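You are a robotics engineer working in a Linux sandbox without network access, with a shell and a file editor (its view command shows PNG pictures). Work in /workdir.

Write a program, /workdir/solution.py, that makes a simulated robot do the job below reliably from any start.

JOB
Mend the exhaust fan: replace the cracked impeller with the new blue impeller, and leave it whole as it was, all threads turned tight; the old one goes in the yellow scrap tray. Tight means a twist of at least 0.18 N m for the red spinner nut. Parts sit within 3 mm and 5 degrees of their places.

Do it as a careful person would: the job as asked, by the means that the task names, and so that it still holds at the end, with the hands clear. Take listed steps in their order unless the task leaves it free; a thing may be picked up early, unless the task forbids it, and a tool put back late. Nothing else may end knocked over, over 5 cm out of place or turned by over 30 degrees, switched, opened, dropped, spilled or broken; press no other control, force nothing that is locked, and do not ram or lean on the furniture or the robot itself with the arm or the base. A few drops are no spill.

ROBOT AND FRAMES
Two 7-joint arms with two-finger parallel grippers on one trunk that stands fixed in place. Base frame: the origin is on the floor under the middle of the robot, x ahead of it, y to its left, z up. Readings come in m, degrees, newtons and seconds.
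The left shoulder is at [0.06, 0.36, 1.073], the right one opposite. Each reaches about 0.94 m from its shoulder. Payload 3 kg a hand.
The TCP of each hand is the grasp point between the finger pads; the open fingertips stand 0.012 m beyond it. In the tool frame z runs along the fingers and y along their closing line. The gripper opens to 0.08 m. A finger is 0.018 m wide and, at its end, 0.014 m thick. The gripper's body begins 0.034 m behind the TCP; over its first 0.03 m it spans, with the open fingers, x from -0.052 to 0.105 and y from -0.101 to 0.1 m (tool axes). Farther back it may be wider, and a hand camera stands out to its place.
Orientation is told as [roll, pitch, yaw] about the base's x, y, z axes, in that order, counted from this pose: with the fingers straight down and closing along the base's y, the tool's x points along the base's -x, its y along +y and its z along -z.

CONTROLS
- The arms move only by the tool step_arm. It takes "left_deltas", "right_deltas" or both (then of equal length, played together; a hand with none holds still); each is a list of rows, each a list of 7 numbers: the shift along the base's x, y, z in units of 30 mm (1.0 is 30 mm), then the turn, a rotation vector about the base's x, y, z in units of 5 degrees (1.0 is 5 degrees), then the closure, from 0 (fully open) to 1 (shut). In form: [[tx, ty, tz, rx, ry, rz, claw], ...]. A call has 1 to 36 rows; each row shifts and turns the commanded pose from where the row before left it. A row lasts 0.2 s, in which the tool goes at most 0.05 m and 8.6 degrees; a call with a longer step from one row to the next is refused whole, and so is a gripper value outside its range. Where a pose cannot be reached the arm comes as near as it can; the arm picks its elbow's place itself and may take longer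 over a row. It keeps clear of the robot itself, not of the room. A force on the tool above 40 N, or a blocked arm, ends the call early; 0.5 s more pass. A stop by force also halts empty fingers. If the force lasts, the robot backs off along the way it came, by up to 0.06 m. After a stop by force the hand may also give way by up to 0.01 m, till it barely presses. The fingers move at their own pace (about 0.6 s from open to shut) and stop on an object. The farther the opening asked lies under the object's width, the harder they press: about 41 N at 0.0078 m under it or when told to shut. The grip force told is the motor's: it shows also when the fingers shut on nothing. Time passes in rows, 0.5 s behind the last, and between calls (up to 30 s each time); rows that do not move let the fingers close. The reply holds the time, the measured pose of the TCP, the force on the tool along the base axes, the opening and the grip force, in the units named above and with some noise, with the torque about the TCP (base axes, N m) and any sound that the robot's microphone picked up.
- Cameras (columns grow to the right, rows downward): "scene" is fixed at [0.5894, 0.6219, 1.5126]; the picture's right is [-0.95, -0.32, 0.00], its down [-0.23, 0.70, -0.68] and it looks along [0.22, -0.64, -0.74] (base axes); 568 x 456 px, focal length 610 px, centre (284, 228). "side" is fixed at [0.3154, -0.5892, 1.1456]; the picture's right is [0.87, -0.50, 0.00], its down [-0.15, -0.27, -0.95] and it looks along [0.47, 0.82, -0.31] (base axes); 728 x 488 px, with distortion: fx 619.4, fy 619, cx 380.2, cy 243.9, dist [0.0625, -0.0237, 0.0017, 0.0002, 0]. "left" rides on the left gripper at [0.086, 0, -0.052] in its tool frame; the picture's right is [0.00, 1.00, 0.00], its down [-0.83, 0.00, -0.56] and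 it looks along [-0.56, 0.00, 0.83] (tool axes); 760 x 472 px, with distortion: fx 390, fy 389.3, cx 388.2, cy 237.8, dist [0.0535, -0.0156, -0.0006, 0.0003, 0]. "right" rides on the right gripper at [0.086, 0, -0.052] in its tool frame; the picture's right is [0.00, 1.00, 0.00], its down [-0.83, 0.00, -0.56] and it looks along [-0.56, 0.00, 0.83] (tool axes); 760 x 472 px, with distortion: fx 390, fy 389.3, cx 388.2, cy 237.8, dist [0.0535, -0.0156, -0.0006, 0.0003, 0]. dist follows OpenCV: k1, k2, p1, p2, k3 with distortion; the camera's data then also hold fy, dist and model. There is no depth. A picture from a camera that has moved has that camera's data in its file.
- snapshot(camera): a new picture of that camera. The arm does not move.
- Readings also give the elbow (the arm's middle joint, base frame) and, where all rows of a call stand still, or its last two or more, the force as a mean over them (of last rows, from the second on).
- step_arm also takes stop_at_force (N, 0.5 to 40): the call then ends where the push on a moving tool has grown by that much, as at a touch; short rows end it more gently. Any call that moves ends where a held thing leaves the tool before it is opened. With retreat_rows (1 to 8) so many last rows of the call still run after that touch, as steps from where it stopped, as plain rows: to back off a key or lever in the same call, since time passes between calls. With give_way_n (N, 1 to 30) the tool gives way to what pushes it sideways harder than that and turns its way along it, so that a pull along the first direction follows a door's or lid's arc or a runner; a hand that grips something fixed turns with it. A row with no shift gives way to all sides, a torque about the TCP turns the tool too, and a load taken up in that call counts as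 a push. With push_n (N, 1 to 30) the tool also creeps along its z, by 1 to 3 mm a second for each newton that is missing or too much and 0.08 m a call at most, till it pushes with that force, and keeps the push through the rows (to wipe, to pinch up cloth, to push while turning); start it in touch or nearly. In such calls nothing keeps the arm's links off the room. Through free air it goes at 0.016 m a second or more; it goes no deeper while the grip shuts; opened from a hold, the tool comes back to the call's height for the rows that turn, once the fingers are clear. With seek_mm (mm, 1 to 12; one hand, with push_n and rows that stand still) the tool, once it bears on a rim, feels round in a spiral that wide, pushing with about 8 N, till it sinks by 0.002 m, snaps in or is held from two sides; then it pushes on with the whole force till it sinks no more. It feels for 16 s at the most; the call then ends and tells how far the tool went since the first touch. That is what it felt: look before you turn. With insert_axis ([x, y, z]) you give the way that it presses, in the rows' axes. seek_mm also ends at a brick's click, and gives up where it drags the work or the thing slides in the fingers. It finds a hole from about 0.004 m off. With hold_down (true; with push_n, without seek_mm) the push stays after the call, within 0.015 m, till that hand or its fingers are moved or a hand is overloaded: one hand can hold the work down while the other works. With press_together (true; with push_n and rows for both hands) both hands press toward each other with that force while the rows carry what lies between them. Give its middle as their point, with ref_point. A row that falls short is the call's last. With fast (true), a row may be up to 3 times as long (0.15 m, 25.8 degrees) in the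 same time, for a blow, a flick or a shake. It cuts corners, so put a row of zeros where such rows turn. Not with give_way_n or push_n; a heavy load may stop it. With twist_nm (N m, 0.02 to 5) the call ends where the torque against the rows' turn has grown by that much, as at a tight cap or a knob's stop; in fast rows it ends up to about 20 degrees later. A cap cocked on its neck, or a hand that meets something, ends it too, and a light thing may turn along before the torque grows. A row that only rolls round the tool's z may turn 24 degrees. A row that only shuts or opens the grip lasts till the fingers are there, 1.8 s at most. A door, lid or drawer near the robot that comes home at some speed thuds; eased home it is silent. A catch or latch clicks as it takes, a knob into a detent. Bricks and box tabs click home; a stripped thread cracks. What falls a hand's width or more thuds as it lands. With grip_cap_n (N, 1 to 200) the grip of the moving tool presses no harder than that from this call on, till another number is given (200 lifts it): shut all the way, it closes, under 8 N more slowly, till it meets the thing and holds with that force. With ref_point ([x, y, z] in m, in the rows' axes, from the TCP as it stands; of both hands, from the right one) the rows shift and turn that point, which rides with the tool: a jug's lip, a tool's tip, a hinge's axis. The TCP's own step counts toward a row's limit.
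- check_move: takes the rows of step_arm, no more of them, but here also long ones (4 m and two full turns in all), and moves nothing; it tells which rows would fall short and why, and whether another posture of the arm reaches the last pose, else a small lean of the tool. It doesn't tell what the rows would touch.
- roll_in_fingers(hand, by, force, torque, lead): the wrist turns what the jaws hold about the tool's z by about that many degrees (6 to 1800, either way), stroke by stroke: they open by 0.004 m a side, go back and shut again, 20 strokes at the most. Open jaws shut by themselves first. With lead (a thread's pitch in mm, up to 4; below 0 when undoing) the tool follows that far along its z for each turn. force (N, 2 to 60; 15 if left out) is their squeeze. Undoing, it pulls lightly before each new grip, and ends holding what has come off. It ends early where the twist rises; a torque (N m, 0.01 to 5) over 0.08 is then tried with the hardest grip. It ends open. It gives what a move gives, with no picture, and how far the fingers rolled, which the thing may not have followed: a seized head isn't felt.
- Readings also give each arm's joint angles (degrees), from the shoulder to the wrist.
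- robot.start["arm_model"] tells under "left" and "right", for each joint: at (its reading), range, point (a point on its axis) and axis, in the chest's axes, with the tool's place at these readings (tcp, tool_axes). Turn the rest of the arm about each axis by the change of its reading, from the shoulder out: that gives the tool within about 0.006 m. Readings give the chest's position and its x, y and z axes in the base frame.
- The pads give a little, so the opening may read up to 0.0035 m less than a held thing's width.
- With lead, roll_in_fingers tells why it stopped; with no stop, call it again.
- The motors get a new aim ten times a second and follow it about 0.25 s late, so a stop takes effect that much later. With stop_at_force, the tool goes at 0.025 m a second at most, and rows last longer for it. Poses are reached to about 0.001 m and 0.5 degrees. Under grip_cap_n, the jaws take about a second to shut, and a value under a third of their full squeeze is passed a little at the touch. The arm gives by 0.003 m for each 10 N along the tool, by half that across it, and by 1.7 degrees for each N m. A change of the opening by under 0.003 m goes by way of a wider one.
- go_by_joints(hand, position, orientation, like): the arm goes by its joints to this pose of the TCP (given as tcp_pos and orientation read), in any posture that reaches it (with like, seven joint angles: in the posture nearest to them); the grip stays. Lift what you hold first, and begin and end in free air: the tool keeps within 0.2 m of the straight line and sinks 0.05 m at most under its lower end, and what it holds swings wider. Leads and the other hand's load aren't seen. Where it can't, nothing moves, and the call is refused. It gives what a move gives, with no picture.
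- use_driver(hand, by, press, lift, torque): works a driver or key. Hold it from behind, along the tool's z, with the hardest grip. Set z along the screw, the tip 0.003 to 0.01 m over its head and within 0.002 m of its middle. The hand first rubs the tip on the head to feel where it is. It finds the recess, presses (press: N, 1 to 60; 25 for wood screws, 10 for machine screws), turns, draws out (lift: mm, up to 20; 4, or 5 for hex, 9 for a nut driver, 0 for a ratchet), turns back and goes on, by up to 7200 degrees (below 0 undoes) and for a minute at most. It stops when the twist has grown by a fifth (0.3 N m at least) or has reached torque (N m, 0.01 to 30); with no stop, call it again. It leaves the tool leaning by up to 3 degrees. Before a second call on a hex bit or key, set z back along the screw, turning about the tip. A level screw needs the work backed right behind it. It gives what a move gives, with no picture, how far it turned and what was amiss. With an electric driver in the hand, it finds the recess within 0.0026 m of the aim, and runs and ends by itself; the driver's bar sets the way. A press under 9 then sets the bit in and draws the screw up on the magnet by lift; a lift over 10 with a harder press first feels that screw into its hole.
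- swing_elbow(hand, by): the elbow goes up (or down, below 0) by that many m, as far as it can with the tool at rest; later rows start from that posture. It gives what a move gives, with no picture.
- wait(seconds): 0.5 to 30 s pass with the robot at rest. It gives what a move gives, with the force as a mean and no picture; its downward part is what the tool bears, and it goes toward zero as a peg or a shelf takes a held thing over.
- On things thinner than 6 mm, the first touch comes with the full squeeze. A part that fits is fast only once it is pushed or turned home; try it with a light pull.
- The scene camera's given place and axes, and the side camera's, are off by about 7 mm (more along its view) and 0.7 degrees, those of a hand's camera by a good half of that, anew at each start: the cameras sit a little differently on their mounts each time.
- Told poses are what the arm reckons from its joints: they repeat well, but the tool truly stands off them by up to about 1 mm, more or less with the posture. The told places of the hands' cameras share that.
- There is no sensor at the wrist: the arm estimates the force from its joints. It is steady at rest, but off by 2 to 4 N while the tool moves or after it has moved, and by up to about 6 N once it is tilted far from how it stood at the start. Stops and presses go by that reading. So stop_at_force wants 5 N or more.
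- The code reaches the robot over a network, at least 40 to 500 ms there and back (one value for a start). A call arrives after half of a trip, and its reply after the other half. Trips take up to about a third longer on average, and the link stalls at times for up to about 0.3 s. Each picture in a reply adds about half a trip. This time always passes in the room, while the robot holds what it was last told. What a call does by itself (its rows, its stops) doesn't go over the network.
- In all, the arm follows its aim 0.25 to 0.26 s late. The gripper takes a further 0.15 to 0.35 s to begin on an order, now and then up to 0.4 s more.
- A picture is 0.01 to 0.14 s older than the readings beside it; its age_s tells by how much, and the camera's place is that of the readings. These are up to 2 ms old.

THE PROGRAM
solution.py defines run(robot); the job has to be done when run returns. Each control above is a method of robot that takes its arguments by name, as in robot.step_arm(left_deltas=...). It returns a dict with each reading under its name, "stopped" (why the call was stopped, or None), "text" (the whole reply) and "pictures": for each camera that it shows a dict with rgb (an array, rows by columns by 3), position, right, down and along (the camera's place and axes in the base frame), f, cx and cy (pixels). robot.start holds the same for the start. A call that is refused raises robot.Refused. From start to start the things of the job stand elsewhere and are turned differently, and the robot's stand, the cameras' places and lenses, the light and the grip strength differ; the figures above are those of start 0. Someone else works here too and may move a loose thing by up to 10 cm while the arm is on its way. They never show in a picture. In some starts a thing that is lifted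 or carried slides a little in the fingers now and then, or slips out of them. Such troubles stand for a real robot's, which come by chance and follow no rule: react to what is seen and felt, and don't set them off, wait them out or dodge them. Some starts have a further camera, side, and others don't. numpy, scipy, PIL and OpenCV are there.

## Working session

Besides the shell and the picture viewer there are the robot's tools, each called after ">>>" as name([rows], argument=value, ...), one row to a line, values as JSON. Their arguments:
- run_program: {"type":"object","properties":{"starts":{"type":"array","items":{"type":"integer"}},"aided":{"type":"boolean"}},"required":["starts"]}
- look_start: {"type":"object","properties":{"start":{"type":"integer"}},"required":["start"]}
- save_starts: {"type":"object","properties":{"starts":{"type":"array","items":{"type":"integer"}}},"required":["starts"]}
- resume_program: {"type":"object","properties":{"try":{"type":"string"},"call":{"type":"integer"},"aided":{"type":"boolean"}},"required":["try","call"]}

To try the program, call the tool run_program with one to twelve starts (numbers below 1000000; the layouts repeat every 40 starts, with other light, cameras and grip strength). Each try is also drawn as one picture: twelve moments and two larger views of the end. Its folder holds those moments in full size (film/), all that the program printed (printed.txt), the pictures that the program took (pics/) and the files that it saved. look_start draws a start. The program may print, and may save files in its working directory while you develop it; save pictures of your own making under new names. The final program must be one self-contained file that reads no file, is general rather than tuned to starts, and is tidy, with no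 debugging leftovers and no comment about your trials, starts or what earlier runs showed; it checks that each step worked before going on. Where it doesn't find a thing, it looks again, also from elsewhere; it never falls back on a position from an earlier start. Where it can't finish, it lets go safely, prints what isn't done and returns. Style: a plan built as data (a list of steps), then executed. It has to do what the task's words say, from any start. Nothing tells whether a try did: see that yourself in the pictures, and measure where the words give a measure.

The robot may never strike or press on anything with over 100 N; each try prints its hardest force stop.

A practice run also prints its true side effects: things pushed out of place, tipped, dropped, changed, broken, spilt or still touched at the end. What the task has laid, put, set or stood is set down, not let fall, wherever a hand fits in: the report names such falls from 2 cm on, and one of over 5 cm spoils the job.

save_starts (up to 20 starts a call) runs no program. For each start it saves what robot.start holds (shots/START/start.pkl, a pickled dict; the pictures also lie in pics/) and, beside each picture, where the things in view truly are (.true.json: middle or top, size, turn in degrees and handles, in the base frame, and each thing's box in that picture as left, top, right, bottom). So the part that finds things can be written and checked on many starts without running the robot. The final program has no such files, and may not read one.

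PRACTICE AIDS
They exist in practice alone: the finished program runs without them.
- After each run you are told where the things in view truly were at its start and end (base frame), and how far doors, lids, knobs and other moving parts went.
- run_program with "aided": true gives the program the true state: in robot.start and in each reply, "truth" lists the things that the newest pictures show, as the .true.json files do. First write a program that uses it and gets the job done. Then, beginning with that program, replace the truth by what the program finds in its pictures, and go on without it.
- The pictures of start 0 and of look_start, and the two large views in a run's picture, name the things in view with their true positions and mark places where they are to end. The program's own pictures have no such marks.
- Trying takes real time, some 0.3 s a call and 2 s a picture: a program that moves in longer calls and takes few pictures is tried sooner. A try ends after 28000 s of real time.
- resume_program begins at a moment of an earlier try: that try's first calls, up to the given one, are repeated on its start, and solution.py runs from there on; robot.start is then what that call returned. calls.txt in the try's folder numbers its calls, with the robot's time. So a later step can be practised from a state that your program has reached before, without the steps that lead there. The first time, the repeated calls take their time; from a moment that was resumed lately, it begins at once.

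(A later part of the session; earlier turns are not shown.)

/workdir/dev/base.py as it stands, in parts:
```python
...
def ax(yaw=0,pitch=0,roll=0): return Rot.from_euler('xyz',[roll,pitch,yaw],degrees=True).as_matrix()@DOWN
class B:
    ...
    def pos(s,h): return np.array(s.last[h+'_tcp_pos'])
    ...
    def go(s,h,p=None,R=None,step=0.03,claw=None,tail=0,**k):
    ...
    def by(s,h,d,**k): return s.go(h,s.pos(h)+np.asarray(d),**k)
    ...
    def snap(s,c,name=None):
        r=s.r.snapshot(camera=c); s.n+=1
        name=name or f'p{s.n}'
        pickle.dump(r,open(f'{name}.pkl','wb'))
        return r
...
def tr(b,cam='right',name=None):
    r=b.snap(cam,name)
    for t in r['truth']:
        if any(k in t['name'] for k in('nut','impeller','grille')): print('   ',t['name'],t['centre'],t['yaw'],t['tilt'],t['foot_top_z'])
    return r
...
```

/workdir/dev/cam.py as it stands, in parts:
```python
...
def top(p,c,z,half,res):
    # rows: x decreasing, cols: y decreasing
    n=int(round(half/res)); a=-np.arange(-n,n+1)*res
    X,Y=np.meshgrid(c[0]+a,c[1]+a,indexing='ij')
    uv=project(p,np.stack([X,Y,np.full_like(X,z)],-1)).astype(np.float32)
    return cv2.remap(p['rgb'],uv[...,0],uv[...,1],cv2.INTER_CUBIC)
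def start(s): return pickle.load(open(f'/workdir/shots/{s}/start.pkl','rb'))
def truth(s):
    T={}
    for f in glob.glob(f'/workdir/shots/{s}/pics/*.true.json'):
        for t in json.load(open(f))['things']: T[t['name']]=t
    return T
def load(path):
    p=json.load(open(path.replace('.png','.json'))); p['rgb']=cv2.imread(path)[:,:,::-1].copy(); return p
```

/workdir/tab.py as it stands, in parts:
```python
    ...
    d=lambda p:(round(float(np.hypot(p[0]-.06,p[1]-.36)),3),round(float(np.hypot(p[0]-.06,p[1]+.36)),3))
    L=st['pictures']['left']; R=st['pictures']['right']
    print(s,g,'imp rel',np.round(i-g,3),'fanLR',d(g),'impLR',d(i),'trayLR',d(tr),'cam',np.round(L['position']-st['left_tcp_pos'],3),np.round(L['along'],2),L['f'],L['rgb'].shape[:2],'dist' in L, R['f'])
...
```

>>> run_program(starts=[0,1,2,3,4,5,6,7,8,9,10,11], aided=true)

```text
start 0: the program ran to its end; ended at 37 s after 19 calls; force stops 0; side effects: none; picture: runs/014_start0/film.png
truly, at the start (base frame, m): new blue impeller middle [0.732, 0.237, 0.756], turned -79.0 degrees; red spinner nut middle [0.785, 0.06, 0.815], turned -90.0 degrees; white grille middle [0.785, 0.06, 0.822], turned -90.0 degrees; cracked impeller middle [0.785, 0.058, 0.79], turned -90.0 degrees; scrap top [0.795, -0.115, 0.744], turned -90.0 degrees; kitchen scale tare button middle [0.824, 0.465, 0.899], slid to -0.0 (shut 0.0, open 0.002); white outlet module middle [0.74, -0.28, 0.754], turned -90.0 degrees; kitchen scale middle [0.91, 0.52, 0.889], turned -90.0 degrees; white switch module middle [0.74, -0.349, 0.756], turned -90.0 degrees; yellow scrap tray middle [0.795, -0.115, 0.752], turned -90.0 degrees; black fuse module middle [0.74, -0.406, 0.758], turned -90.0 degrees
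truly, at the end (base frame, m): new blue impeller middle [0.732, 0.237, 0.756], turned -79.0 degrees; red spinner nut middle [0.785, 0.06, 0.815], turned -90.0 degrees; white grille middle [0.785, 0.06, 0.822], turned -90.0 degrees; cracked impeller middle [0.785, 0.058, 0.79], turned -90.0 degrees; scrap top [0.795, -0.115, 0.744], turned -90.0 degrees; kitchen scale tare button middle [0.824, 0.465, 0.899], slid to -0.0 (shut 0.0, open 0.002); white switch module middle [0.74, -0.349, 0.756], turned -90.0 degrees; black fuse module middle [0.74, -0.406, 0.758], turned -90.0 degrees; white outlet module middle [0.74, -0.28, 0.754], turned -90.0 degrees; white switch module middle [0.74, -0.463, 0.756], turned -90.0 degrees
truly, parts that move: kitchen scale tare button slides from 0 (shut) to 2 (open) mm: -0 at the start, -0 to -0 on the way, -0 at the end

start 1: the program ran to its end; ended at 30 s after 19 calls; force stops 0; side effects: none; picture: runs/014_start1/film.png
truly, at the start (base frame, m): new blue impeller middle [0.73, 0.132, 0.756], turned 144.0 degrees; red spinner nut middle [0.685, -0.04, 0.815], turned -90.0 degrees; white grille middle [0.685, -0.04, 0.822], turned -90.0 degrees; cracked impeller middle [0.685, -0.042, 0.79], turned -90.0 degrees; scrap top [0.695, -0.215, 0.744], turned -90.0 degrees; kitchen scale tare button middle [0.724, 0.365, 0.899], slid to -0.0 (shut 0.0, open 0.002); kitchen scale middle [0.81, 0.42, 0.889], turned -90.0 degrees; yellow scrap tray middle [0.695, -0.215, 0.752], turned -90.0 degrees; white outlet module middle [0.64, -0.38, 0.754], turned -90.0 degrees; white switch module middle [0.64, -0.449, 0.756], turned -90.0 degrees; speed knob middle [0.75, -0.355, 0.749], turned -90.0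 degrees; black fuse module middle [0.64, -0.506, 0.758], turned -90.0 degrees
truly, at the end (base frame, m): new blue impeller middle [0.73, 0.132, 0.756], turned 144.0 degrees; red spinner nut middle [0.685, -0.04, 0.815], turned -90.0 degrees; white grille middle [0.685, -0.04, 0.822], turned -90.0 degrees; cracked impeller middle [0.685, -0.042, 0.79], turned -90.0 degrees; scrap top [0.695, -0.215, 0.744], turned -90.0 degrees; kitchen scale tare button middle [0.724, 0.365, 0.899], slid to -0.0 (shut 0.0, open 0.002); white outlet module middle [0.64, -0.38, 0.754], turned -90.0 degrees; white switch module middle [0.64, -0.449, 0.756], turned -90.0 degrees; black fuse module middle [0.64, -0.506, 0.758], turned -90.0 degrees; kitchen scale middle [0.81, 0.42, 0.889], turned -90.0 degrees; white switch module middle [0.64, -0.563, 0.756], turned -90.0 degrees; yellow scrap tray middle [0.695, -0.215, 0.752], turned -90.0 degrees; speed knob middle [0.75, -0.355, 0.749], turned -90.0 degrees
truly, parts that move: kitchen scale tare button slides from 0 (shut) to 2 (open) mm: -0 at the start, -0 to -0 on the way, -0 at the end

start 2: the program ran to its end; ended at 28 s after 19 calls; force stops 0; side effects: none; picture: runs/014_start2/film.png
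truly, at the start (base frame, m): new blue impeller middle [0.799, 0.149, 0.756], turned 116.0 degrees; red spinner nut middle [0.735, 0.01, 0.815], turned -90.0 degrees; white grille middle [0.735, 0.01, 0.822], turned -90.0 degrees; cracked impeller middle [0.735, 0.008, 0.79], turned -90.0 degrees; scrap top [0.745, -0.165, 0.744], turned -90.0 degrees; kitchen scale tare button middle [0.774, 0.415, 0.899], slid to -0.0 (shut 0.0, open 0.002); white outlet module middle [0.69, -0.33, 0.754], turned -90.0 degrees; yellow scrap tray middle [0.745, -0.165, 0.752], turned -90.0 degrees; white switch module middle [0.69, -0.399, 0.756], turned -90.0 degrees; speed knob middle [0.8, -0.305, 0.749], turned -90.0 degrees; kitchen scale middle [0.86, 0.47, 0.889], turned -90.0 degrees; black fuse module middle [0.69, -0.456, 0.758], turned -90.0 degrees
truly, at the end (base frame, m): new blue impeller middle [0.799, 0.149, 0.756], turned 116.0 degrees; red spinner nut middle [0.735, 0.01, 0.815], turned -90.0 degrees; white grille middle [0.735, 0.01, 0.822], turned -90.0 degrees; cracked impeller middle [0.735, 0.008, 0.79], turned -90.0 degrees; scrap top [0.745, -0.165, 0.744], turned -90.0 degrees; white switch module middle [0.69, -0.399, 0.756], turned -90.0 degrees; white outlet module middle [0.69, -0.33, 0.754], turned -90.0 degrees; black fuse module middle [0.69, -0.456, 0.758], turned -90.0 degrees; white switch module middle [0.69, -0.513, 0.756], turned -90.0 degrees
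truly, parts that move: kitchen scale tare button slides from 0 (shut) to 2 (open) mm: -0 at the start, -0 to -0 on the way, -0 at the end

start 3: the program ran to its end; ended at 35 s after 19 calls; force stops 0; side effects: none; picture: runs/014_start3/film.png
truly, at the start (base frame, m): new blue impeller middle [0.739, 0.179, 0.756], turned -9.0 degrees; red spinner nut middle [0.685, 0.01, 0.815], turned -90.0 degrees; white grille middle [0.685, 0.01, 0.822], turned -90.0 degrees; cracked impeller middle [0.685, 0.008, 0.79], turned -90.0 degrees; scrap top [0.695, -0.165, 0.744], turned -90.0 degrees; kitchen scale tare button middle [0.724, 0.415, 0.899], slid to -0.0 (shut 0.0, open 0.002); white outlet module middle [0.64, -0.33, 0.754], turned -90.0 degrees; yellow scrap tray middle [0.695, -0.165, 0.752], turned -90.0 degrees; kitchen scale middle [0.81, 0.47, 0.889], turned -90.0 degrees; white switch module middle [0.64, -0.399, 0.756], turned -90.0 degrees; speed knob middle [0.75, -0.305, 0.749], turned -90.0 degrees; black fuse module middle [0.64, -0.456, 0.758], turned -90.0 degrees
truly, at the end (base frame, m): new blue impeller middle [0.739, 0.179, 0.756], turned -9.0 degrees; red spinner nut middle [0.685, 0.01, 0.815], turned -90.0 degrees; white grille middle [0.685, 0.01, 0.822], turned -90.0 degrees; cracked impeller middle [0.685, 0.008, 0.79], turned -90.0 degrees; scrap top [0.695, -0.165, 0.744], turned -90.0 degrees; kitchen scale tare button middle [0.724, 0.415, 0.899], slid to -0.0 (shut 0.0, open 0.002); white switch module middle [0.64, -0.399, 0.756], turned -90.0 degrees; white outlet module middle [0.64, -0.33, 0.754], turned -90.0 degrees; black fuse module middle [0.64, -0.456, 0.758], turned -90.0 degrees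; white switch module middle [0.64, -0.513, 0.756], turned -90.0 degrees; kitchen scale middle [0.81, 0.47, 0.889], turned -90.0 degrees; grey regulator module middle [0.64, -0.582, 0.759], turned -90.0 degrees
truly, parts that move: kitchen scale tare button slides from 0 (shut) to 2 (open) mm: -0 at the start, -0 to -0 on the way, -0 at the end

start 4: the program ran to its end; ended at 33 s after 19 calls; force stops 0; side effects: none; picture: runs/014_start4/film.png
truly, at the start (base frame, m): new blue impeller middle [0.782, 0.171, 0.756], turned -74.0 degrees; red spinner nut middle [0.685, 0.01, 0.815], turned -90.0 degrees; white grille middle [0.685, 0.01, 0.822], turned -90.0 degrees; cracked impeller middle [0.685, 0.008, 0.79], turned -90.0 degrees; scrap top [0.695, -0.165, 0.744], turned -90.0 degrees; kitchen scale tare button middle [0.724, 0.415, 0.899], slid to -0.0 (shut 0.0, open 0.002); white outlet module middle [0.64, -0.33, 0.754], turned -90.0 degrees; white switch module middle [0.64, -0.399, 0.756], turned -90.0 degrees; yellow scrap tray middle [0.695, -0.165, 0.752], turned -90.0 degrees; kitchen scale middle [0.81, 0.47, 0.889], turned -90.0 degrees; black fuse module middle [0.64, -0.456, 0.758], turned -90.0 degrees; speed knob middle [0.75, -0.305, 0.749], turned -90.0 degrees; white switch module middle [0.64, -0.513, 0.756], turned -90.0 degrees
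truly, at the end (base frame, m): new blue impeller middle [0.782, 0.171, 0.756], turned -74.0 degrees; red spinner nut middle [0.685, 0.01, 0.815], turned -90.0 degrees; white grille middle [0.685, 0.01, 0.822], turned -90.0 degrees; cracked impeller middle [0.685, 0.008, 0.79], turned -90.0 degrees; scrap top [0.695, -0.165, 0.744], turned -90.0 degrees; kitchen scale tare button middle [0.724, 0.415, 0.899], slid to -0.0 (shut 0.0, open 0.002); white switch module middle [0.64, -0.399, 0.756], turned -90.0 degrees; white outlet module middle [0.64, -0.33, 0.754], turned -90.0 degrees; black fuse module middle [0.64, -0.456, 0.758], turned -90.0 degrees; white switch module middle [0.64, -0.513, 0.756], turned -90.0 degrees; kitchen scale middle [0.81, 0.47, 0.889], turned -90.0 degrees; grey regulator module middle [0.64, -0.582, 0.759], turned -90.0 degrees
truly, parts that move: kitchen scale tare button slides from 0 (shut) to 2 (open) mm: -0 at the start, -0 to -0 on the way, -0 at the end

start 5: the program ran to its end; ended at 30 s after 19 calls; force stops 0; side effects: none; picture: runs/014_start5/film.png
truly, at the start (base frame, m): new blue impeller middle [0.712, 0.172, 0.756], turned 89.0 degrees; red spinner nut middle [0.735, 0.01, 0.815], turned -90.0 degrees; white grille middle [0.735, 0.01, 0.822], turned -90.0 degrees; cracked impeller middle [0.735, 0.008, 0.79], turned -90.0 degrees; scrap top [0.745, -0.165, 0.744], turned -90.0 degrees; kitchen scale tare button middle [0.774, 0.415, 0.899], slid to -0.0 (shut 0.0, open 0.002); white outlet module middle [0.69, -0.33, 0.754], turned -90.0 degrees; yellow scrap tray middle [0.745, -0.165, 0.752], turned -90.0 degrees; white switch module middle [0.69, -0.399, 0.756], turned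 -90.0 degrees; speed knob middle [0.8, -0.305, 0.749], turned -90.0 degrees; black fuse module middle [0.69, -0.456, 0.758], turned -90.0 degrees; kitchen scale middle [0.86, 0.47, 0.889], turned -90.0 degrees; white switch module middle [0.69, -0.513, 0.756], turned -90.0 degrees
truly, at the end (base frame, m): new blue impeller middle [0.712, 0.172, 0.756], turned 89.0 degrees; red spinner nut middle [0.735, 0.01, 0.815], turned -90.0 degrees; white grille middle [0.735, 0.01, 0.822], turned -90.0 degrees; cracked impeller middle [0.735, 0.008, 0.79], turned -90.0 degrees; scrap top [0.745, -0.165, 0.744], turned -90.0 degrees; kitchen scale tare button middle [0.774, 0.415, 0.899], slid to -0.0 (shut 0.0, open 0.002); white switch module middle [0.69, -0.399, 0.756], turned -90.0 degrees; white outlet module middle [0.69, -0.33, 0.754], turned -90.0 degrees; black fuse module middle [0.69, -0.456, 0.758], turned -90.0 degrees; white switch module middle [0.69, -0.513, 0.756], turned -90.0 degrees
truly, parts that move: kitchen scale tare button slides from 0 (shut) to 2 (open) mm: -0 at the start, -0 to -0 on the way, -0 at the end

start 6: the program ran to its end; ended at 33 s after 19 calls; force stops 0; side effects: none; picture: runs/014_start6/film.png
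truly, at the start (base frame, m): new blue impeller middle [0.7, -0.006, 0.756], turned -128.0 degrees; red spinner nut middle [0.735, -0.14, 0.815], turned -90.0 degrees; white grille middle [0.735, -0.14, 0.822], turned -90.0 degrees; cracked impeller middle [0.735, -0.142, 0.79], turned -90.0 degrees; scrap top [0.745, -0.315, 0.744], turned -90.0 degrees; kitchen scale tare button middle [0.774, 0.265, 0.899], slid to -0.0 (shut 0.0, open 0.002); kitchen scale middle [0.86, 0.32, 0.889], turned -90.0 degrees; white outlet module middle [0.69, -0.48, 0.754], turned -90.0 degrees; white switch module middle [0.69, -0.549, 0.756], turned -90.0 degrees; yellow scrap tray middle [0.745, -0.315, 0.752], turned -90.0 degrees; black fuse module middle [0.69, -0.606, 0.758], turned -90.0 degrees
truly, at the end (base frame, m): new blue impeller middle [0.7, -0.006, 0.756], turned -128.0 degrees; red spinner nut middle [0.735, -0.14, 0.815], turned -90.0 degrees; white grille middle [0.735, -0.14, 0.822], turned -90.0 degrees; cracked impeller middle [0.735, -0.142, 0.79], turned -90.0 degrees; scrap top [0.745, -0.315, 0.744], turned -90.0 degrees; kitchen scale tare button middle [0.774, 0.265, 0.899], slid to -0.0 (shut 0.0, open 0.002); white outlet module middle [0.69, -0.48, 0.754], turned -90.0 degrees; white switch module middle [0.69, -0.549, 0.756], turned -90.0 degrees; yellow scrap tray middle [0.745, -0.315, 0.752], turned -90.0 degrees
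truly, parts that move: kitchen scale tare button slides from 0 (shut) to 2 (open) mm: -0 at the start, -0 to -0 on the way, -0 at the end

start 7: the program ran to its end; ended at 29 s after 19 calls; force stops 0; side effects: none; picture: runs/014_start7/film.png
truly, at the start (base frame, m): new blue impeller middle [0.719, 0.201, 0.756], turned 142.0 degrees; red spinner nut middle [0.685, 0.06, 0.815], turned -90.0 degrees; white grille middle [0.685, 0.06, 0.822], turned -90.0 degrees; cracked impeller middle [0.685, 0.058, 0.79], turned -90.0 degrees; scrap top [0.695, -0.115, 0.744], turned -90.0 degrees; white outlet module middle [0.64, -0.28, 0.754], turned -90.0 degrees; yellow scrap tray middle [0.695, -0.115, 0.752], turned -90.0 degrees; speed knob middle [0.75, -0.255, 0.749], turned -90.0 degrees; white switch module middle [0.64, -0.349, 0.756], turned -90.0 degrees; kitchen scale tare button middle [0.724, 0.465, 0.899], slid to -0.0 (shut 0.0, open 0.002); black fuse module middle [0.64, -0.406, 0.758], turned -90.0 degrees; white switch module middle [0.64, -0.463, 0.756], turned -90.0 degrees; grey regulator module middle [0.64, -0.532, 0.759], turned -90.0 degrees; cover frame middle [0.905, -0.39, 0.745], turned -90.0 degrees
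truly, at the end (base frame, m): new blue impeller middle [0.719, 0.201, 0.756], turned 142.0 degrees; red spinner nut middle [0.685, 0.06, 0.815], turned -90.0 degrees; white grille middle [0.685, 0.06, 0.822], turned -90.0 degrees; cracked impeller middle [0.685, 0.058, 0.79], turned -90.0 degrees; scrap top [0.695, -0.115, 0.744], turned -90.0 degrees; kitchen scale tare button middle [0.724, 0.465, 0.899], slid to -0.0 (shut 0.0, open 0.002); white switch module middle [0.64, -0.349, 0.756], turned -90.0 degrees; black fuse module middle [0.64, -0.406, 0.758], turned -90.0 degrees; white outlet module middle [0.64, -0.28, 0.754], turned -90.0 degrees; white switch module middle [0.64, -0.463, 0.756], turned -90.0 degrees; grey regulator module middle [0.64, -0.532, 0.759], turned -90.0 degrees; kitchen scale middle [0.81, 0.52, 0.889], turned -90.0 degrees
truly, parts that move: kitchen scale tare button slides from 0 (shut) to 2 (open) mm: -0 at the start, -0 to -0 on the way, -0 at the end

start 8: the program ran to its end; ended at 26 s after 19 calls; force stops 0; side effects: none; picture: runs/014_start8/film.png
truly, at the start (base frame, m): new blue impeller middle [0.851, 0.042, 0.756], turned -103.0 degrees; red spinner nut middle [0.685, -0.14, 0.815], turned -90.0 degrees; white grille middle [0.685, -0.14, 0.822], turned -90.0 degrees; cracked impeller middle [0.685, -0.142, 0.79], turned -90.0 degrees; scrap top [0.695, -0.315, 0.744], turned -90.0 degrees; kitchen scale tare button middle [0.724, 0.265, 0.899], slid to -0.0 (shut 0.0, open 0.002); white outlet module middle [0.64, -0.48, 0.754], turned -90.0 degrees; yellow scrap tray middle [0.695, -0.315, 0.752], turned -90.0 degrees; kitchen scale middle [0.81, 0.32, 0.889], turned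 -90.0 degrees; white switch module middle [0.64, -0.549, 0.756], turned -90.0 degrees; speed knob middle [0.75, -0.455, 0.749], turned -90.0 degrees; black fuse module middle [0.64, -0.606, 0.758], turned -90.0 degrees; white switch module middle [0.64, -0.663, 0.756], turned -90.0 degrees
truly, at the end (base frame, m): new blue impeller middle [0.851, 0.042, 0.756], turned -103.0 degrees; red spinner nut middle [0.685, -0.14, 0.815], turned -90.0 degrees; white grille middle [0.685, -0.14, 0.822], turned -90.0 degrees; cracked impeller middle [0.685, -0.142, 0.79], turned -90.0 degrees; scrap top [0.695, -0.315, 0.744], turned -90.0 degrees; kitchen scale tare button middle [0.724, 0.265, 0.899], slid to -0.0 (shut 0.0, open 0.002); white outlet module middle [0.64, -0.48, 0.754], turned -90.0 degrees; kitchen scale middle [0.81, 0.32, 0.889], turned -90.0 degrees; yellow scrap tray middle [0.695, -0.315, 0.752], turned -90.0 degrees; white switch module middle [0.64, -0.549, 0.756], turned -90.0 degrees; black fuse module middle [0.64, -0.606, 0.758], turned -90.0 degrees
truly, parts that move: kitchen scale tare button slides from 0 (shut) to 2 (open) mm: -0 at the start, -0 to -0 on the way, -0 at the end

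start 9: the program ran to its end; ended at 30 s after 19 calls; force stops 0; side effects: none; picture: runs/014_start9/film.png
truly, at the start (base frame, m): new blue impeller middle [0.794, 0.125, 0.756], turned -122.0 degrees; red spinner nut middle [0.735, -0.04, 0.815], turned -90.0 degrees; white grille middle [0.735, -0.04, 0.822], turned -90.0 degrees; cracked impeller middle [0.735, -0.042, 0.79], turned -90.0 degrees; scrap top [0.745, -0.215, 0.744], turned -90.0 degrees; kitchen scale tare button middle [0.774, 0.365, 0.899], slid to -0.0 (shut 0.0, open 0.002); white outlet module middle [0.69, -0.38, 0.754], turned -90.0 degrees; white switch module middle [0.69, -0.449, 0.756], turned -90.0 degrees; yellow scrap tray middle [0.745, -0.215, 0.752], turned -90.0 degrees; black fuse module middle [0.69, -0.506, 0.758], turned -90.0 degrees; speed knob middle [0.8, -0.355, 0.749], turned -90.0 degrees; white switch module middle [0.69, -0.563, 0.756], turned -90.0 degrees; kitchen scale middle [0.86, 0.42, 0.889], turned -90.0 degrees; grey regulator module middle [0.69, -0.632, 0.759], turned -90.0 degrees
truly, at the end (base frame, m): new blue impeller middle [0.794, 0.125, 0.756], turned -122.0 degrees; red spinner nut middle [0.735, -0.04, 0.815], turned -90.0 degrees; white grille middle [0.735, -0.04, 0.822], turned -90.0 degrees; cracked impeller middle [0.735, -0.042, 0.79], turned -90.0 degrees; scrap top [0.745, -0.215, 0.744], turned -90.0 degrees; kitchen scale tare button middle [0.774, 0.365, 0.899], slid to -0.0 (shut 0.0, open 0.002); white outlet module middle [0.69, -0.38, 0.754], turned -90.0 degrees; white switch module middle [0.69, -0.449, 0.756], turned -90.0 degrees; black fuse module middle [0.69, -0.506, 0.758], turned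 -90.0 degrees
truly, parts that move: kitchen scale tare button slides from 0 (shut) to 2 (open) mm: -0 at the start, -0 to -0 on the way, -0 at the end

start 10: the program ran to its end; ended at 31 s after 19 calls; force stops 0; side effects: none; picture: runs/014_start10/film.png
truly, at the start (base frame, m): new blue impeller middle [0.7, 0.223, 0.756], turned -34.0 degrees; red spinner nut middle [0.735, 0.06, 0.815], turned -90.0 degrees; white grille middle [0.735, 0.06, 0.822], turned -90.0 degrees; cracked impeller middle [0.735, 0.058, 0.79], turned -90.0 degrees; scrap top [0.745, -0.115, 0.744], turned -90.0 degrees; kitchen scale tare button middle [0.774, 0.465, 0.899], slid to -0.0 (shut 0.0, open 0.002); white outlet module middle [0.69, -0.28, 0.754], turned -90.0 degrees; yellow scrap tray middle [0.745, -0.115, 0.752], turned -90.0 degrees; white switch module middle [0.69, -0.349, 0.756], turned -90.0 degrees; speed knob middle [0.8, -0.255, 0.749], turned -90.0 degrees; black fuse module middle [0.69, -0.406, 0.758], turned -90.0 degrees; kitchen scale middle [0.86, 0.52, 0.889], turned -90.0 degrees
truly, at the end (base frame, m): new blue impeller middle [0.7, 0.223, 0.756], turned -34.0 degrees; red spinner nut middle [0.735, 0.06, 0.815], turned -90.0 degrees; white grille middle [0.735, 0.06, 0.822], turned -90.0 degrees; cracked impeller middle [0.735, 0.058, 0.79], turned -90.0 degrees; scrap top [0.745, -0.115, 0.744], turned -90.0 degrees; kitchen scale tare button middle [0.774, 0.465, 0.899], slid to -0.0 (shut 0.0, open 0.002); white switch module middle [0.69, -0.349, 0.756], turned -90.0 degrees; black fuse module middle [0.69, -0.406, 0.758], turned -90.0 degrees; white outlet module middle [0.69, -0.28, 0.754], turned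 -90.0 degrees; white switch module middle [0.69, -0.463, 0.756], turned -90.0 degrees; grey regulator module middle [0.69, -0.532, 0.759], turned -90.0 degrees
truly, parts that move: kitchen scale tare button slides from 0 (shut) to 2 (open) mm: -0 at the start, -0 to -0 on the way, -0 at the end

start 11: the program ran to its end; ended at 27 s after 19 calls; force stops 0; side effects: none; picture: runs/014_start11/film.png
truly, at the start (base frame, m): new blue impeller middle [0.64, 0.076, 0.756], turned -32.0 degrees; red spinner nut middle [0.685, -0.09, 0.815], turned -90.0 degrees; white grille middle [0.685, -0.09, 0.822], turned -90.0 degrees; cracked impeller middle [0.685, -0.092, 0.79], turned -90.0 degrees; scrap top [0.695, -0.265, 0.744], turned -90.0 degrees; kitchen scale tare button middle [0.724, 0.315, 0.899], slid to -0.0 (shut 0.0, open 0.002); white outlet module middle [0.64, -0.43, 0.754], turned -90.0 degrees; yellow scrap tray middle [0.695, -0.265, 0.752], turned -90.0 degrees; white switch module middle [0.64, -0.499, 0.756], turned -90.0 degrees; black fuse module middle [0.64, -0.556, 0.758], turned -90.0 degrees; speed knob middle [0.75, -0.405, 0.749], turned -90.0 degrees; kitchen scale middle [0.81, 0.37, 0.889], turned -90.0 degrees
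truly, at the end (base frame, m): new blue impeller middle [0.64, 0.076, 0.756], turned -32.0 degrees; red spinner nut middle [0.685, -0.09, 0.815], turned -90.0 degrees; white grille middle [0.685, -0.09, 0.822], turned -90.0 degrees; cracked impeller middle [0.685, -0.092, 0.79], turned -90.0 degrees; scrap top [0.695, -0.265, 0.744], turned -90.0 degrees; kitchen scale tare button middle [0.724, 0.315, 0.899], slid to -0.0 (shut 0.0, open 0.002); white outlet module middle [0.64, -0.43, 0.754], turned -90.0 degrees; white switch module middle [0.64, -0.499, 0.756], turned -90.0 degrees; kitchen scale middle [0.81, 0.37, 0.889], turned -90.0 degrees; black fuse module middle [0.64, -0.556, 0.758], turned -90.0 degrees; yellow scrap tray middle [0.695, -0.265, 0.752], turned -90.0 degrees; speed knob middle [0.75, -0.405, 0.749], turned -90.0 degrees
truly, parts that move: kitchen scale tare button slides from 0 (shut) to 2 (open) mm: -0 at the start, -0 to -0 on the way, -0 at the end
```

```bash
cd /workdir; cat runs/014_start*/printed.txt | head; python3 - <<'E'
import sys; sys.path.insert(0,'dev')
from cam import *
def green(rgb):
    h=cv2.cvtColor(rgb,cv2.COLOR_RGB2HSV); return (h[...,0]>55)&(h[...,0]<95)&(h[...,1]>35)
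ims=[]
for s in range(40):
    st=start(s); T=truth(s); g=np.array(T['white grille']['centre'])
    pics=list(st['pictures'].values())
    m=None
    for p in pics:
        im=top(p,g+[.1,0,0],.74,.3,.0025); gm=green(im)
        m=gm if m is None else m|gm
    im=np.dstack([m*80,m*200,m*80]).astype(np.uint8)
    P=lambda x,y:(int(120-y/.0025),int(120-(x-.1)/.0025))
    i=np.array(T['new blue impeller']['centre'])-g
    cv2.circle(im,P(i[0],i[1]),19,(255,100,0),-1); cv2.rectangle(im,P(.08,.08),P(-.08,-.08),(200,200,200),-1)
    for x in (.1,.2,.3): cv2.line(im,P(x,.3),P(x,-.3),(0,0,255),1)
    for sy,c in((.36,(0,255,255)),(-.36,(255,0,255))): cv2.circle(im,P(.06-g[0],sy-g[1]),int(.8/.0025),c,1)
    cv2.putText(im,str(s),(3,236),0,.5,(255,255,255),1)
    ims.append(im)
cv2.imwrite('z1.png',np.vstack([np.hstack(ims[i:i+8]) for i in range(0,40,8)]))
for s in range(12):
    T=json.load(open(f'runs/014_start{s}/T.json')); t=T.get('exhaust fan leaflet')
    if t: print(s,np.round(np.array(t['centre'])-T['white grille']['centre'],3),t['yaw'],t['size'],t.get('foot_top_z'))
E
```

```text
0 [ 0.261 -0.033  0.051] -109.0 [0.42, 0.193, 0.265] [0.74, 1.005]
1 [ 0.315 -0.018  0.051] -99.0 [0.42, 0.193, 0.265] [0.74, 1.005]
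2 [0.276 0.005 0.051] -83.0 [0.42, 0.193, 0.265] [0.74, 1.005]
3 [0.361 0.004 0.051] -80.0 [0.42, 0.193, 0.265] [0.74, 1.005]
4 [ 0.366 -0.015  0.051] -87.0 [0.42, 0.193, 0.265] [0.74, 1.005]
5 [ 0.346 -0.028  0.051] -105.0 [0.42, 0.193, 0.265] [0.74, 1.005]
6 [0.401 0.    0.051] -84.0 [0.42, 0.193, 0.265] [0.74, 1.005]
7 [ 0.357 -0.024  0.051] -79.0 [0.42, 0.193, 0.265] [0.74, 1.005]
8 [ 0.403 -0.031  0.051] -85.0 [0.42, 0.193, 0.265] [0.74, 1.005]
9 [ 0.275 -0.034  0.051] -94.0 [0.42, 0.193, 0.265] [0.74, 1.005]
10 [0.407 0.007 0.051] -88.0 [0.42, 0.193, 0.265] [0.74, 1.005]
11 [ 0.402 -0.037  0.051] -87.0 [0.42, 0.193, 0.265] [0.74, 1.005]
```

View /workdir/z1.png

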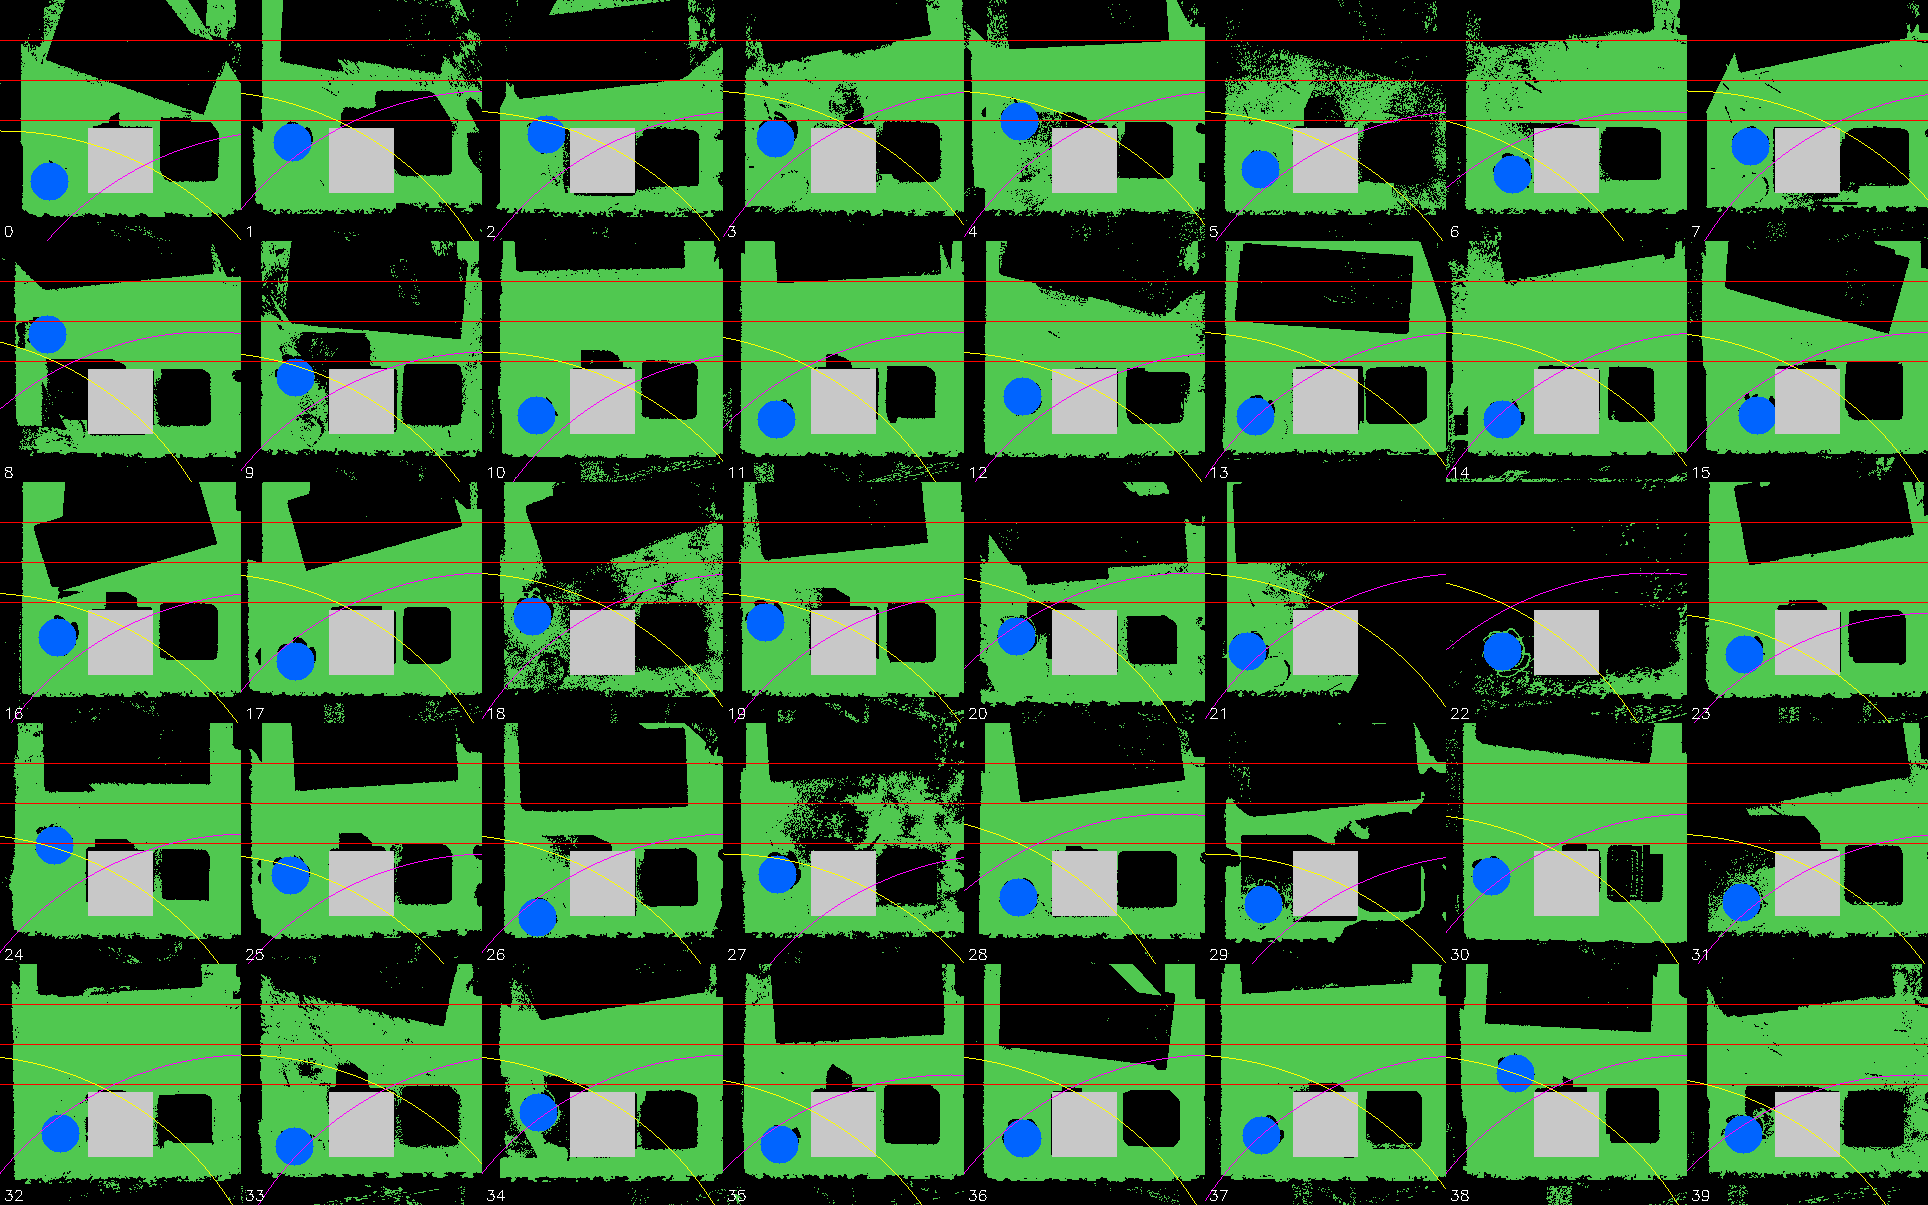

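```bash
cd /workdir; cat > dev/e2.py <<'E'
def run(robot):
    b=B(robot); show=b.show; b.show=lambda *a:None
    h='left'
    def touch(p0,R,d,tag,claw=1):
        b.go(h,[p0[0],p0[1],max(p0[2],0.95)],R,claw=claw); b.go(h,p0,R,tail=1)
        b.by(h,d,step=0.004,stop_at_force=5); print(tag,b.pos(h).round(4),bool(b.last['stopped']),b.last[h+'_wrist_force'],b.last[h+'_torque']); b.go(h,p0)
        b.go(h,[p0[0],p0[1],max(p0[2],0.95)])
    b.go(h,[0.5,0.34,1.0],ax(0))
    touch([0.64,0.34,0.91],ax(0),[0,0,-.04],'tips on top')
    touch([0.58,0.34,0.865],ax(0),[.04,0,0],'finger side on front')
    touch([0.56,0.36,0.865],ax(-90),[0,0,-.05],'body end down')
    touch([0.525,0.36,0.865],ax(-90),[0,0,-.05],'body very end down')
    touch([0.55,0.36,0.865],ax(-179),[0,0,-.06],'camera down')
    touch([0.54,0.40,0.81],ax(0),[.06,0,0],'front z.81')
    touch([0.54,0.40,0.775],ax(0),[.06,0,0],'front z.775')
    touch([0.48,0.40,0.775],ax(-45),[.07,0,0],'45 z.775')
    touch([0.48,0.40,0.775],ax(-90),[.06,0,0],'end z.775')
    touch([0.48,0.40,0.775],ax(-135),[.07,0,0],'135 z.775')
    touch([0.48,0.40,0.775],ax(-179),[.06,0,0],'camera z.775')
    b.go(h,[0.5,0.34,1.0],ax(-90)); b.go(h,[0.55,0.45,1.1],ax(0)); 
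    b.go(h,[0.62,0.62,1.12],ax(0),claw=0,tail=2); b.snap('left','bench')
    b.go(h,[0.45,0.2,0.9],ax(40,-35),claw=0,tail=2); b.snap('left','under')
E
cat dev/base.py dev/e2.py > solution.py
```

```text
(no output)
```

>>> run_program(starts=[3])

```text
start 3: the program ran to its end; ended at 138 s after 62 calls; force stops 0; side effects: none; picture: runs/015_start3/film.png
truly, at the start (base frame, m): new blue impeller middle [0.739, 0.179, 0.756], turned -9.0 degrees; red spinner nut middle [0.685, 0.01, 0.815], turned -90.0 degrees; white grille middle [0.685, 0.01, 0.822], turned -90.0 degrees; cracked impeller middle [0.685, 0.008, 0.79], turned -90.0 degrees; scrap top [0.695, -0.165, 0.744], turned -90.0 degrees; kitchen scale tare button middle [0.724, 0.415, 0.899], slid to -0.0 (shut 0.0, open 0.002); white outlet module middle [0.64, -0.33, 0.754], turned -90.0 degrees; yellow scrap tray middle [0.695, -0.165, 0.752], turned -90.0 degrees; kitchen scale middle [0.81, 0.47, 0.889], turned -90.0 degrees; white switch module middle [0.64, -0.399, 0.756], turned -90.0 degrees; speed knob middle [0.75, -0.305, 0.749], turned -90.0 degrees; black fuse module middle [0.64, -0.456, 0.758], turned -90.0 degrees
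truly, at the end (base frame, m): new blue impeller middle [0.739, 0.179, 0.756], turned -9.0 degrees; red spinner nut middle [0.685, 0.01, 0.815], turned -90.0 degrees; white grille middle [0.685, 0.01, 0.822], turned -90.0 degrees; cracked impeller middle [0.685, 0.008, 0.79], turned -90.0 degrees; scrap top [0.695, -0.165, 0.744], turned -90.0 degrees; kitchen scale tare button middle [0.724, 0.415, 0.899], slid to -0.0 (shut 0.0, open 0.002); white outlet module middle [0.64, -0.33, 0.754], turned -90.0 degrees; yellow scrap tray middle [0.695, -0.165, 0.752], turned -90.0 degrees; white switch module middle [0.64, -0.399, 0.756], turned -90.0 degrees; speed knob middle [0.75, -0.305, 0.749], turned -90.0 degrees; black fuse module middle [0.64, -0.456, 0.758], turned -90.0 degrees
truly, parts that move: kitchen scale tare button slides from 0 (shut) to 2 (open) mm: -0 at the start, -0 to -0 on the way, -0 at the end; right test bench drawer slides from 0 (shut) to 385 (open) mm: 0 at the start, 0 to 0 on the way, 0 at the end; red test button slides from 0 (shut) to 4 (open) mm: -0 at the start, -0 to -0 on the way, -0 at the end; tester needle turns from 0 (shut) to 95 (open) degrees: 0 at the start, 0 to 0 on the way, 0 at the end
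tips on top [0.6397 0.3402 0.8927] True [0.0, -0.5, -0.9] [-0.08, -0.07, -0.19]
finger side on front [0.6178 0.3393 0.8652] True [-0.3, 0.4, -0.4] [-0.11, 0.03, 0.05]
body end down [0.5607 0.3596 0.8461] True [-1.6, 0.4, 0.3] [-0.22, -0.3, -0.03]
body very end down [0.5243 0.3597 0.815 ] False [-0.6, -0.7, 0.0] [0.02, -0.29, 0.02]
camera down [0.5503 0.3601 0.8306] True [-1.9, 0.2, -1.0] [-0.04, -0.23, 0.1]
front z.81 [0.5757 0.4005 0.8101] True [-2.5, 0.3, -0.1] [-0.2, -0.26, -0.11]
front z.775 [0.5765 0.4    0.7746] True [-1.4, 0.4, -0.5] [0.03, -0.17, -0.1]
45 z.775 [0.5453 0.4001 0.7751] True [-1.0, 0.3, -0.6] [-0.12, -0.1, -0.05]
end z.775 [0.5296 0.4    0.7745] True [-2.2, -0.1, -1.6] [0.02, -0.25, -0.1]
135 z.775 [0.5425 0.3997 0.7752] True [-0.8, 0.1, -1.4] [-0.09, -0.09, -0.07]
camera z.775 [0.5191 0.3999 0.775 ] True [-2.5, -0.3, -0.2] [-0.01, -0.26, 0.0]
```

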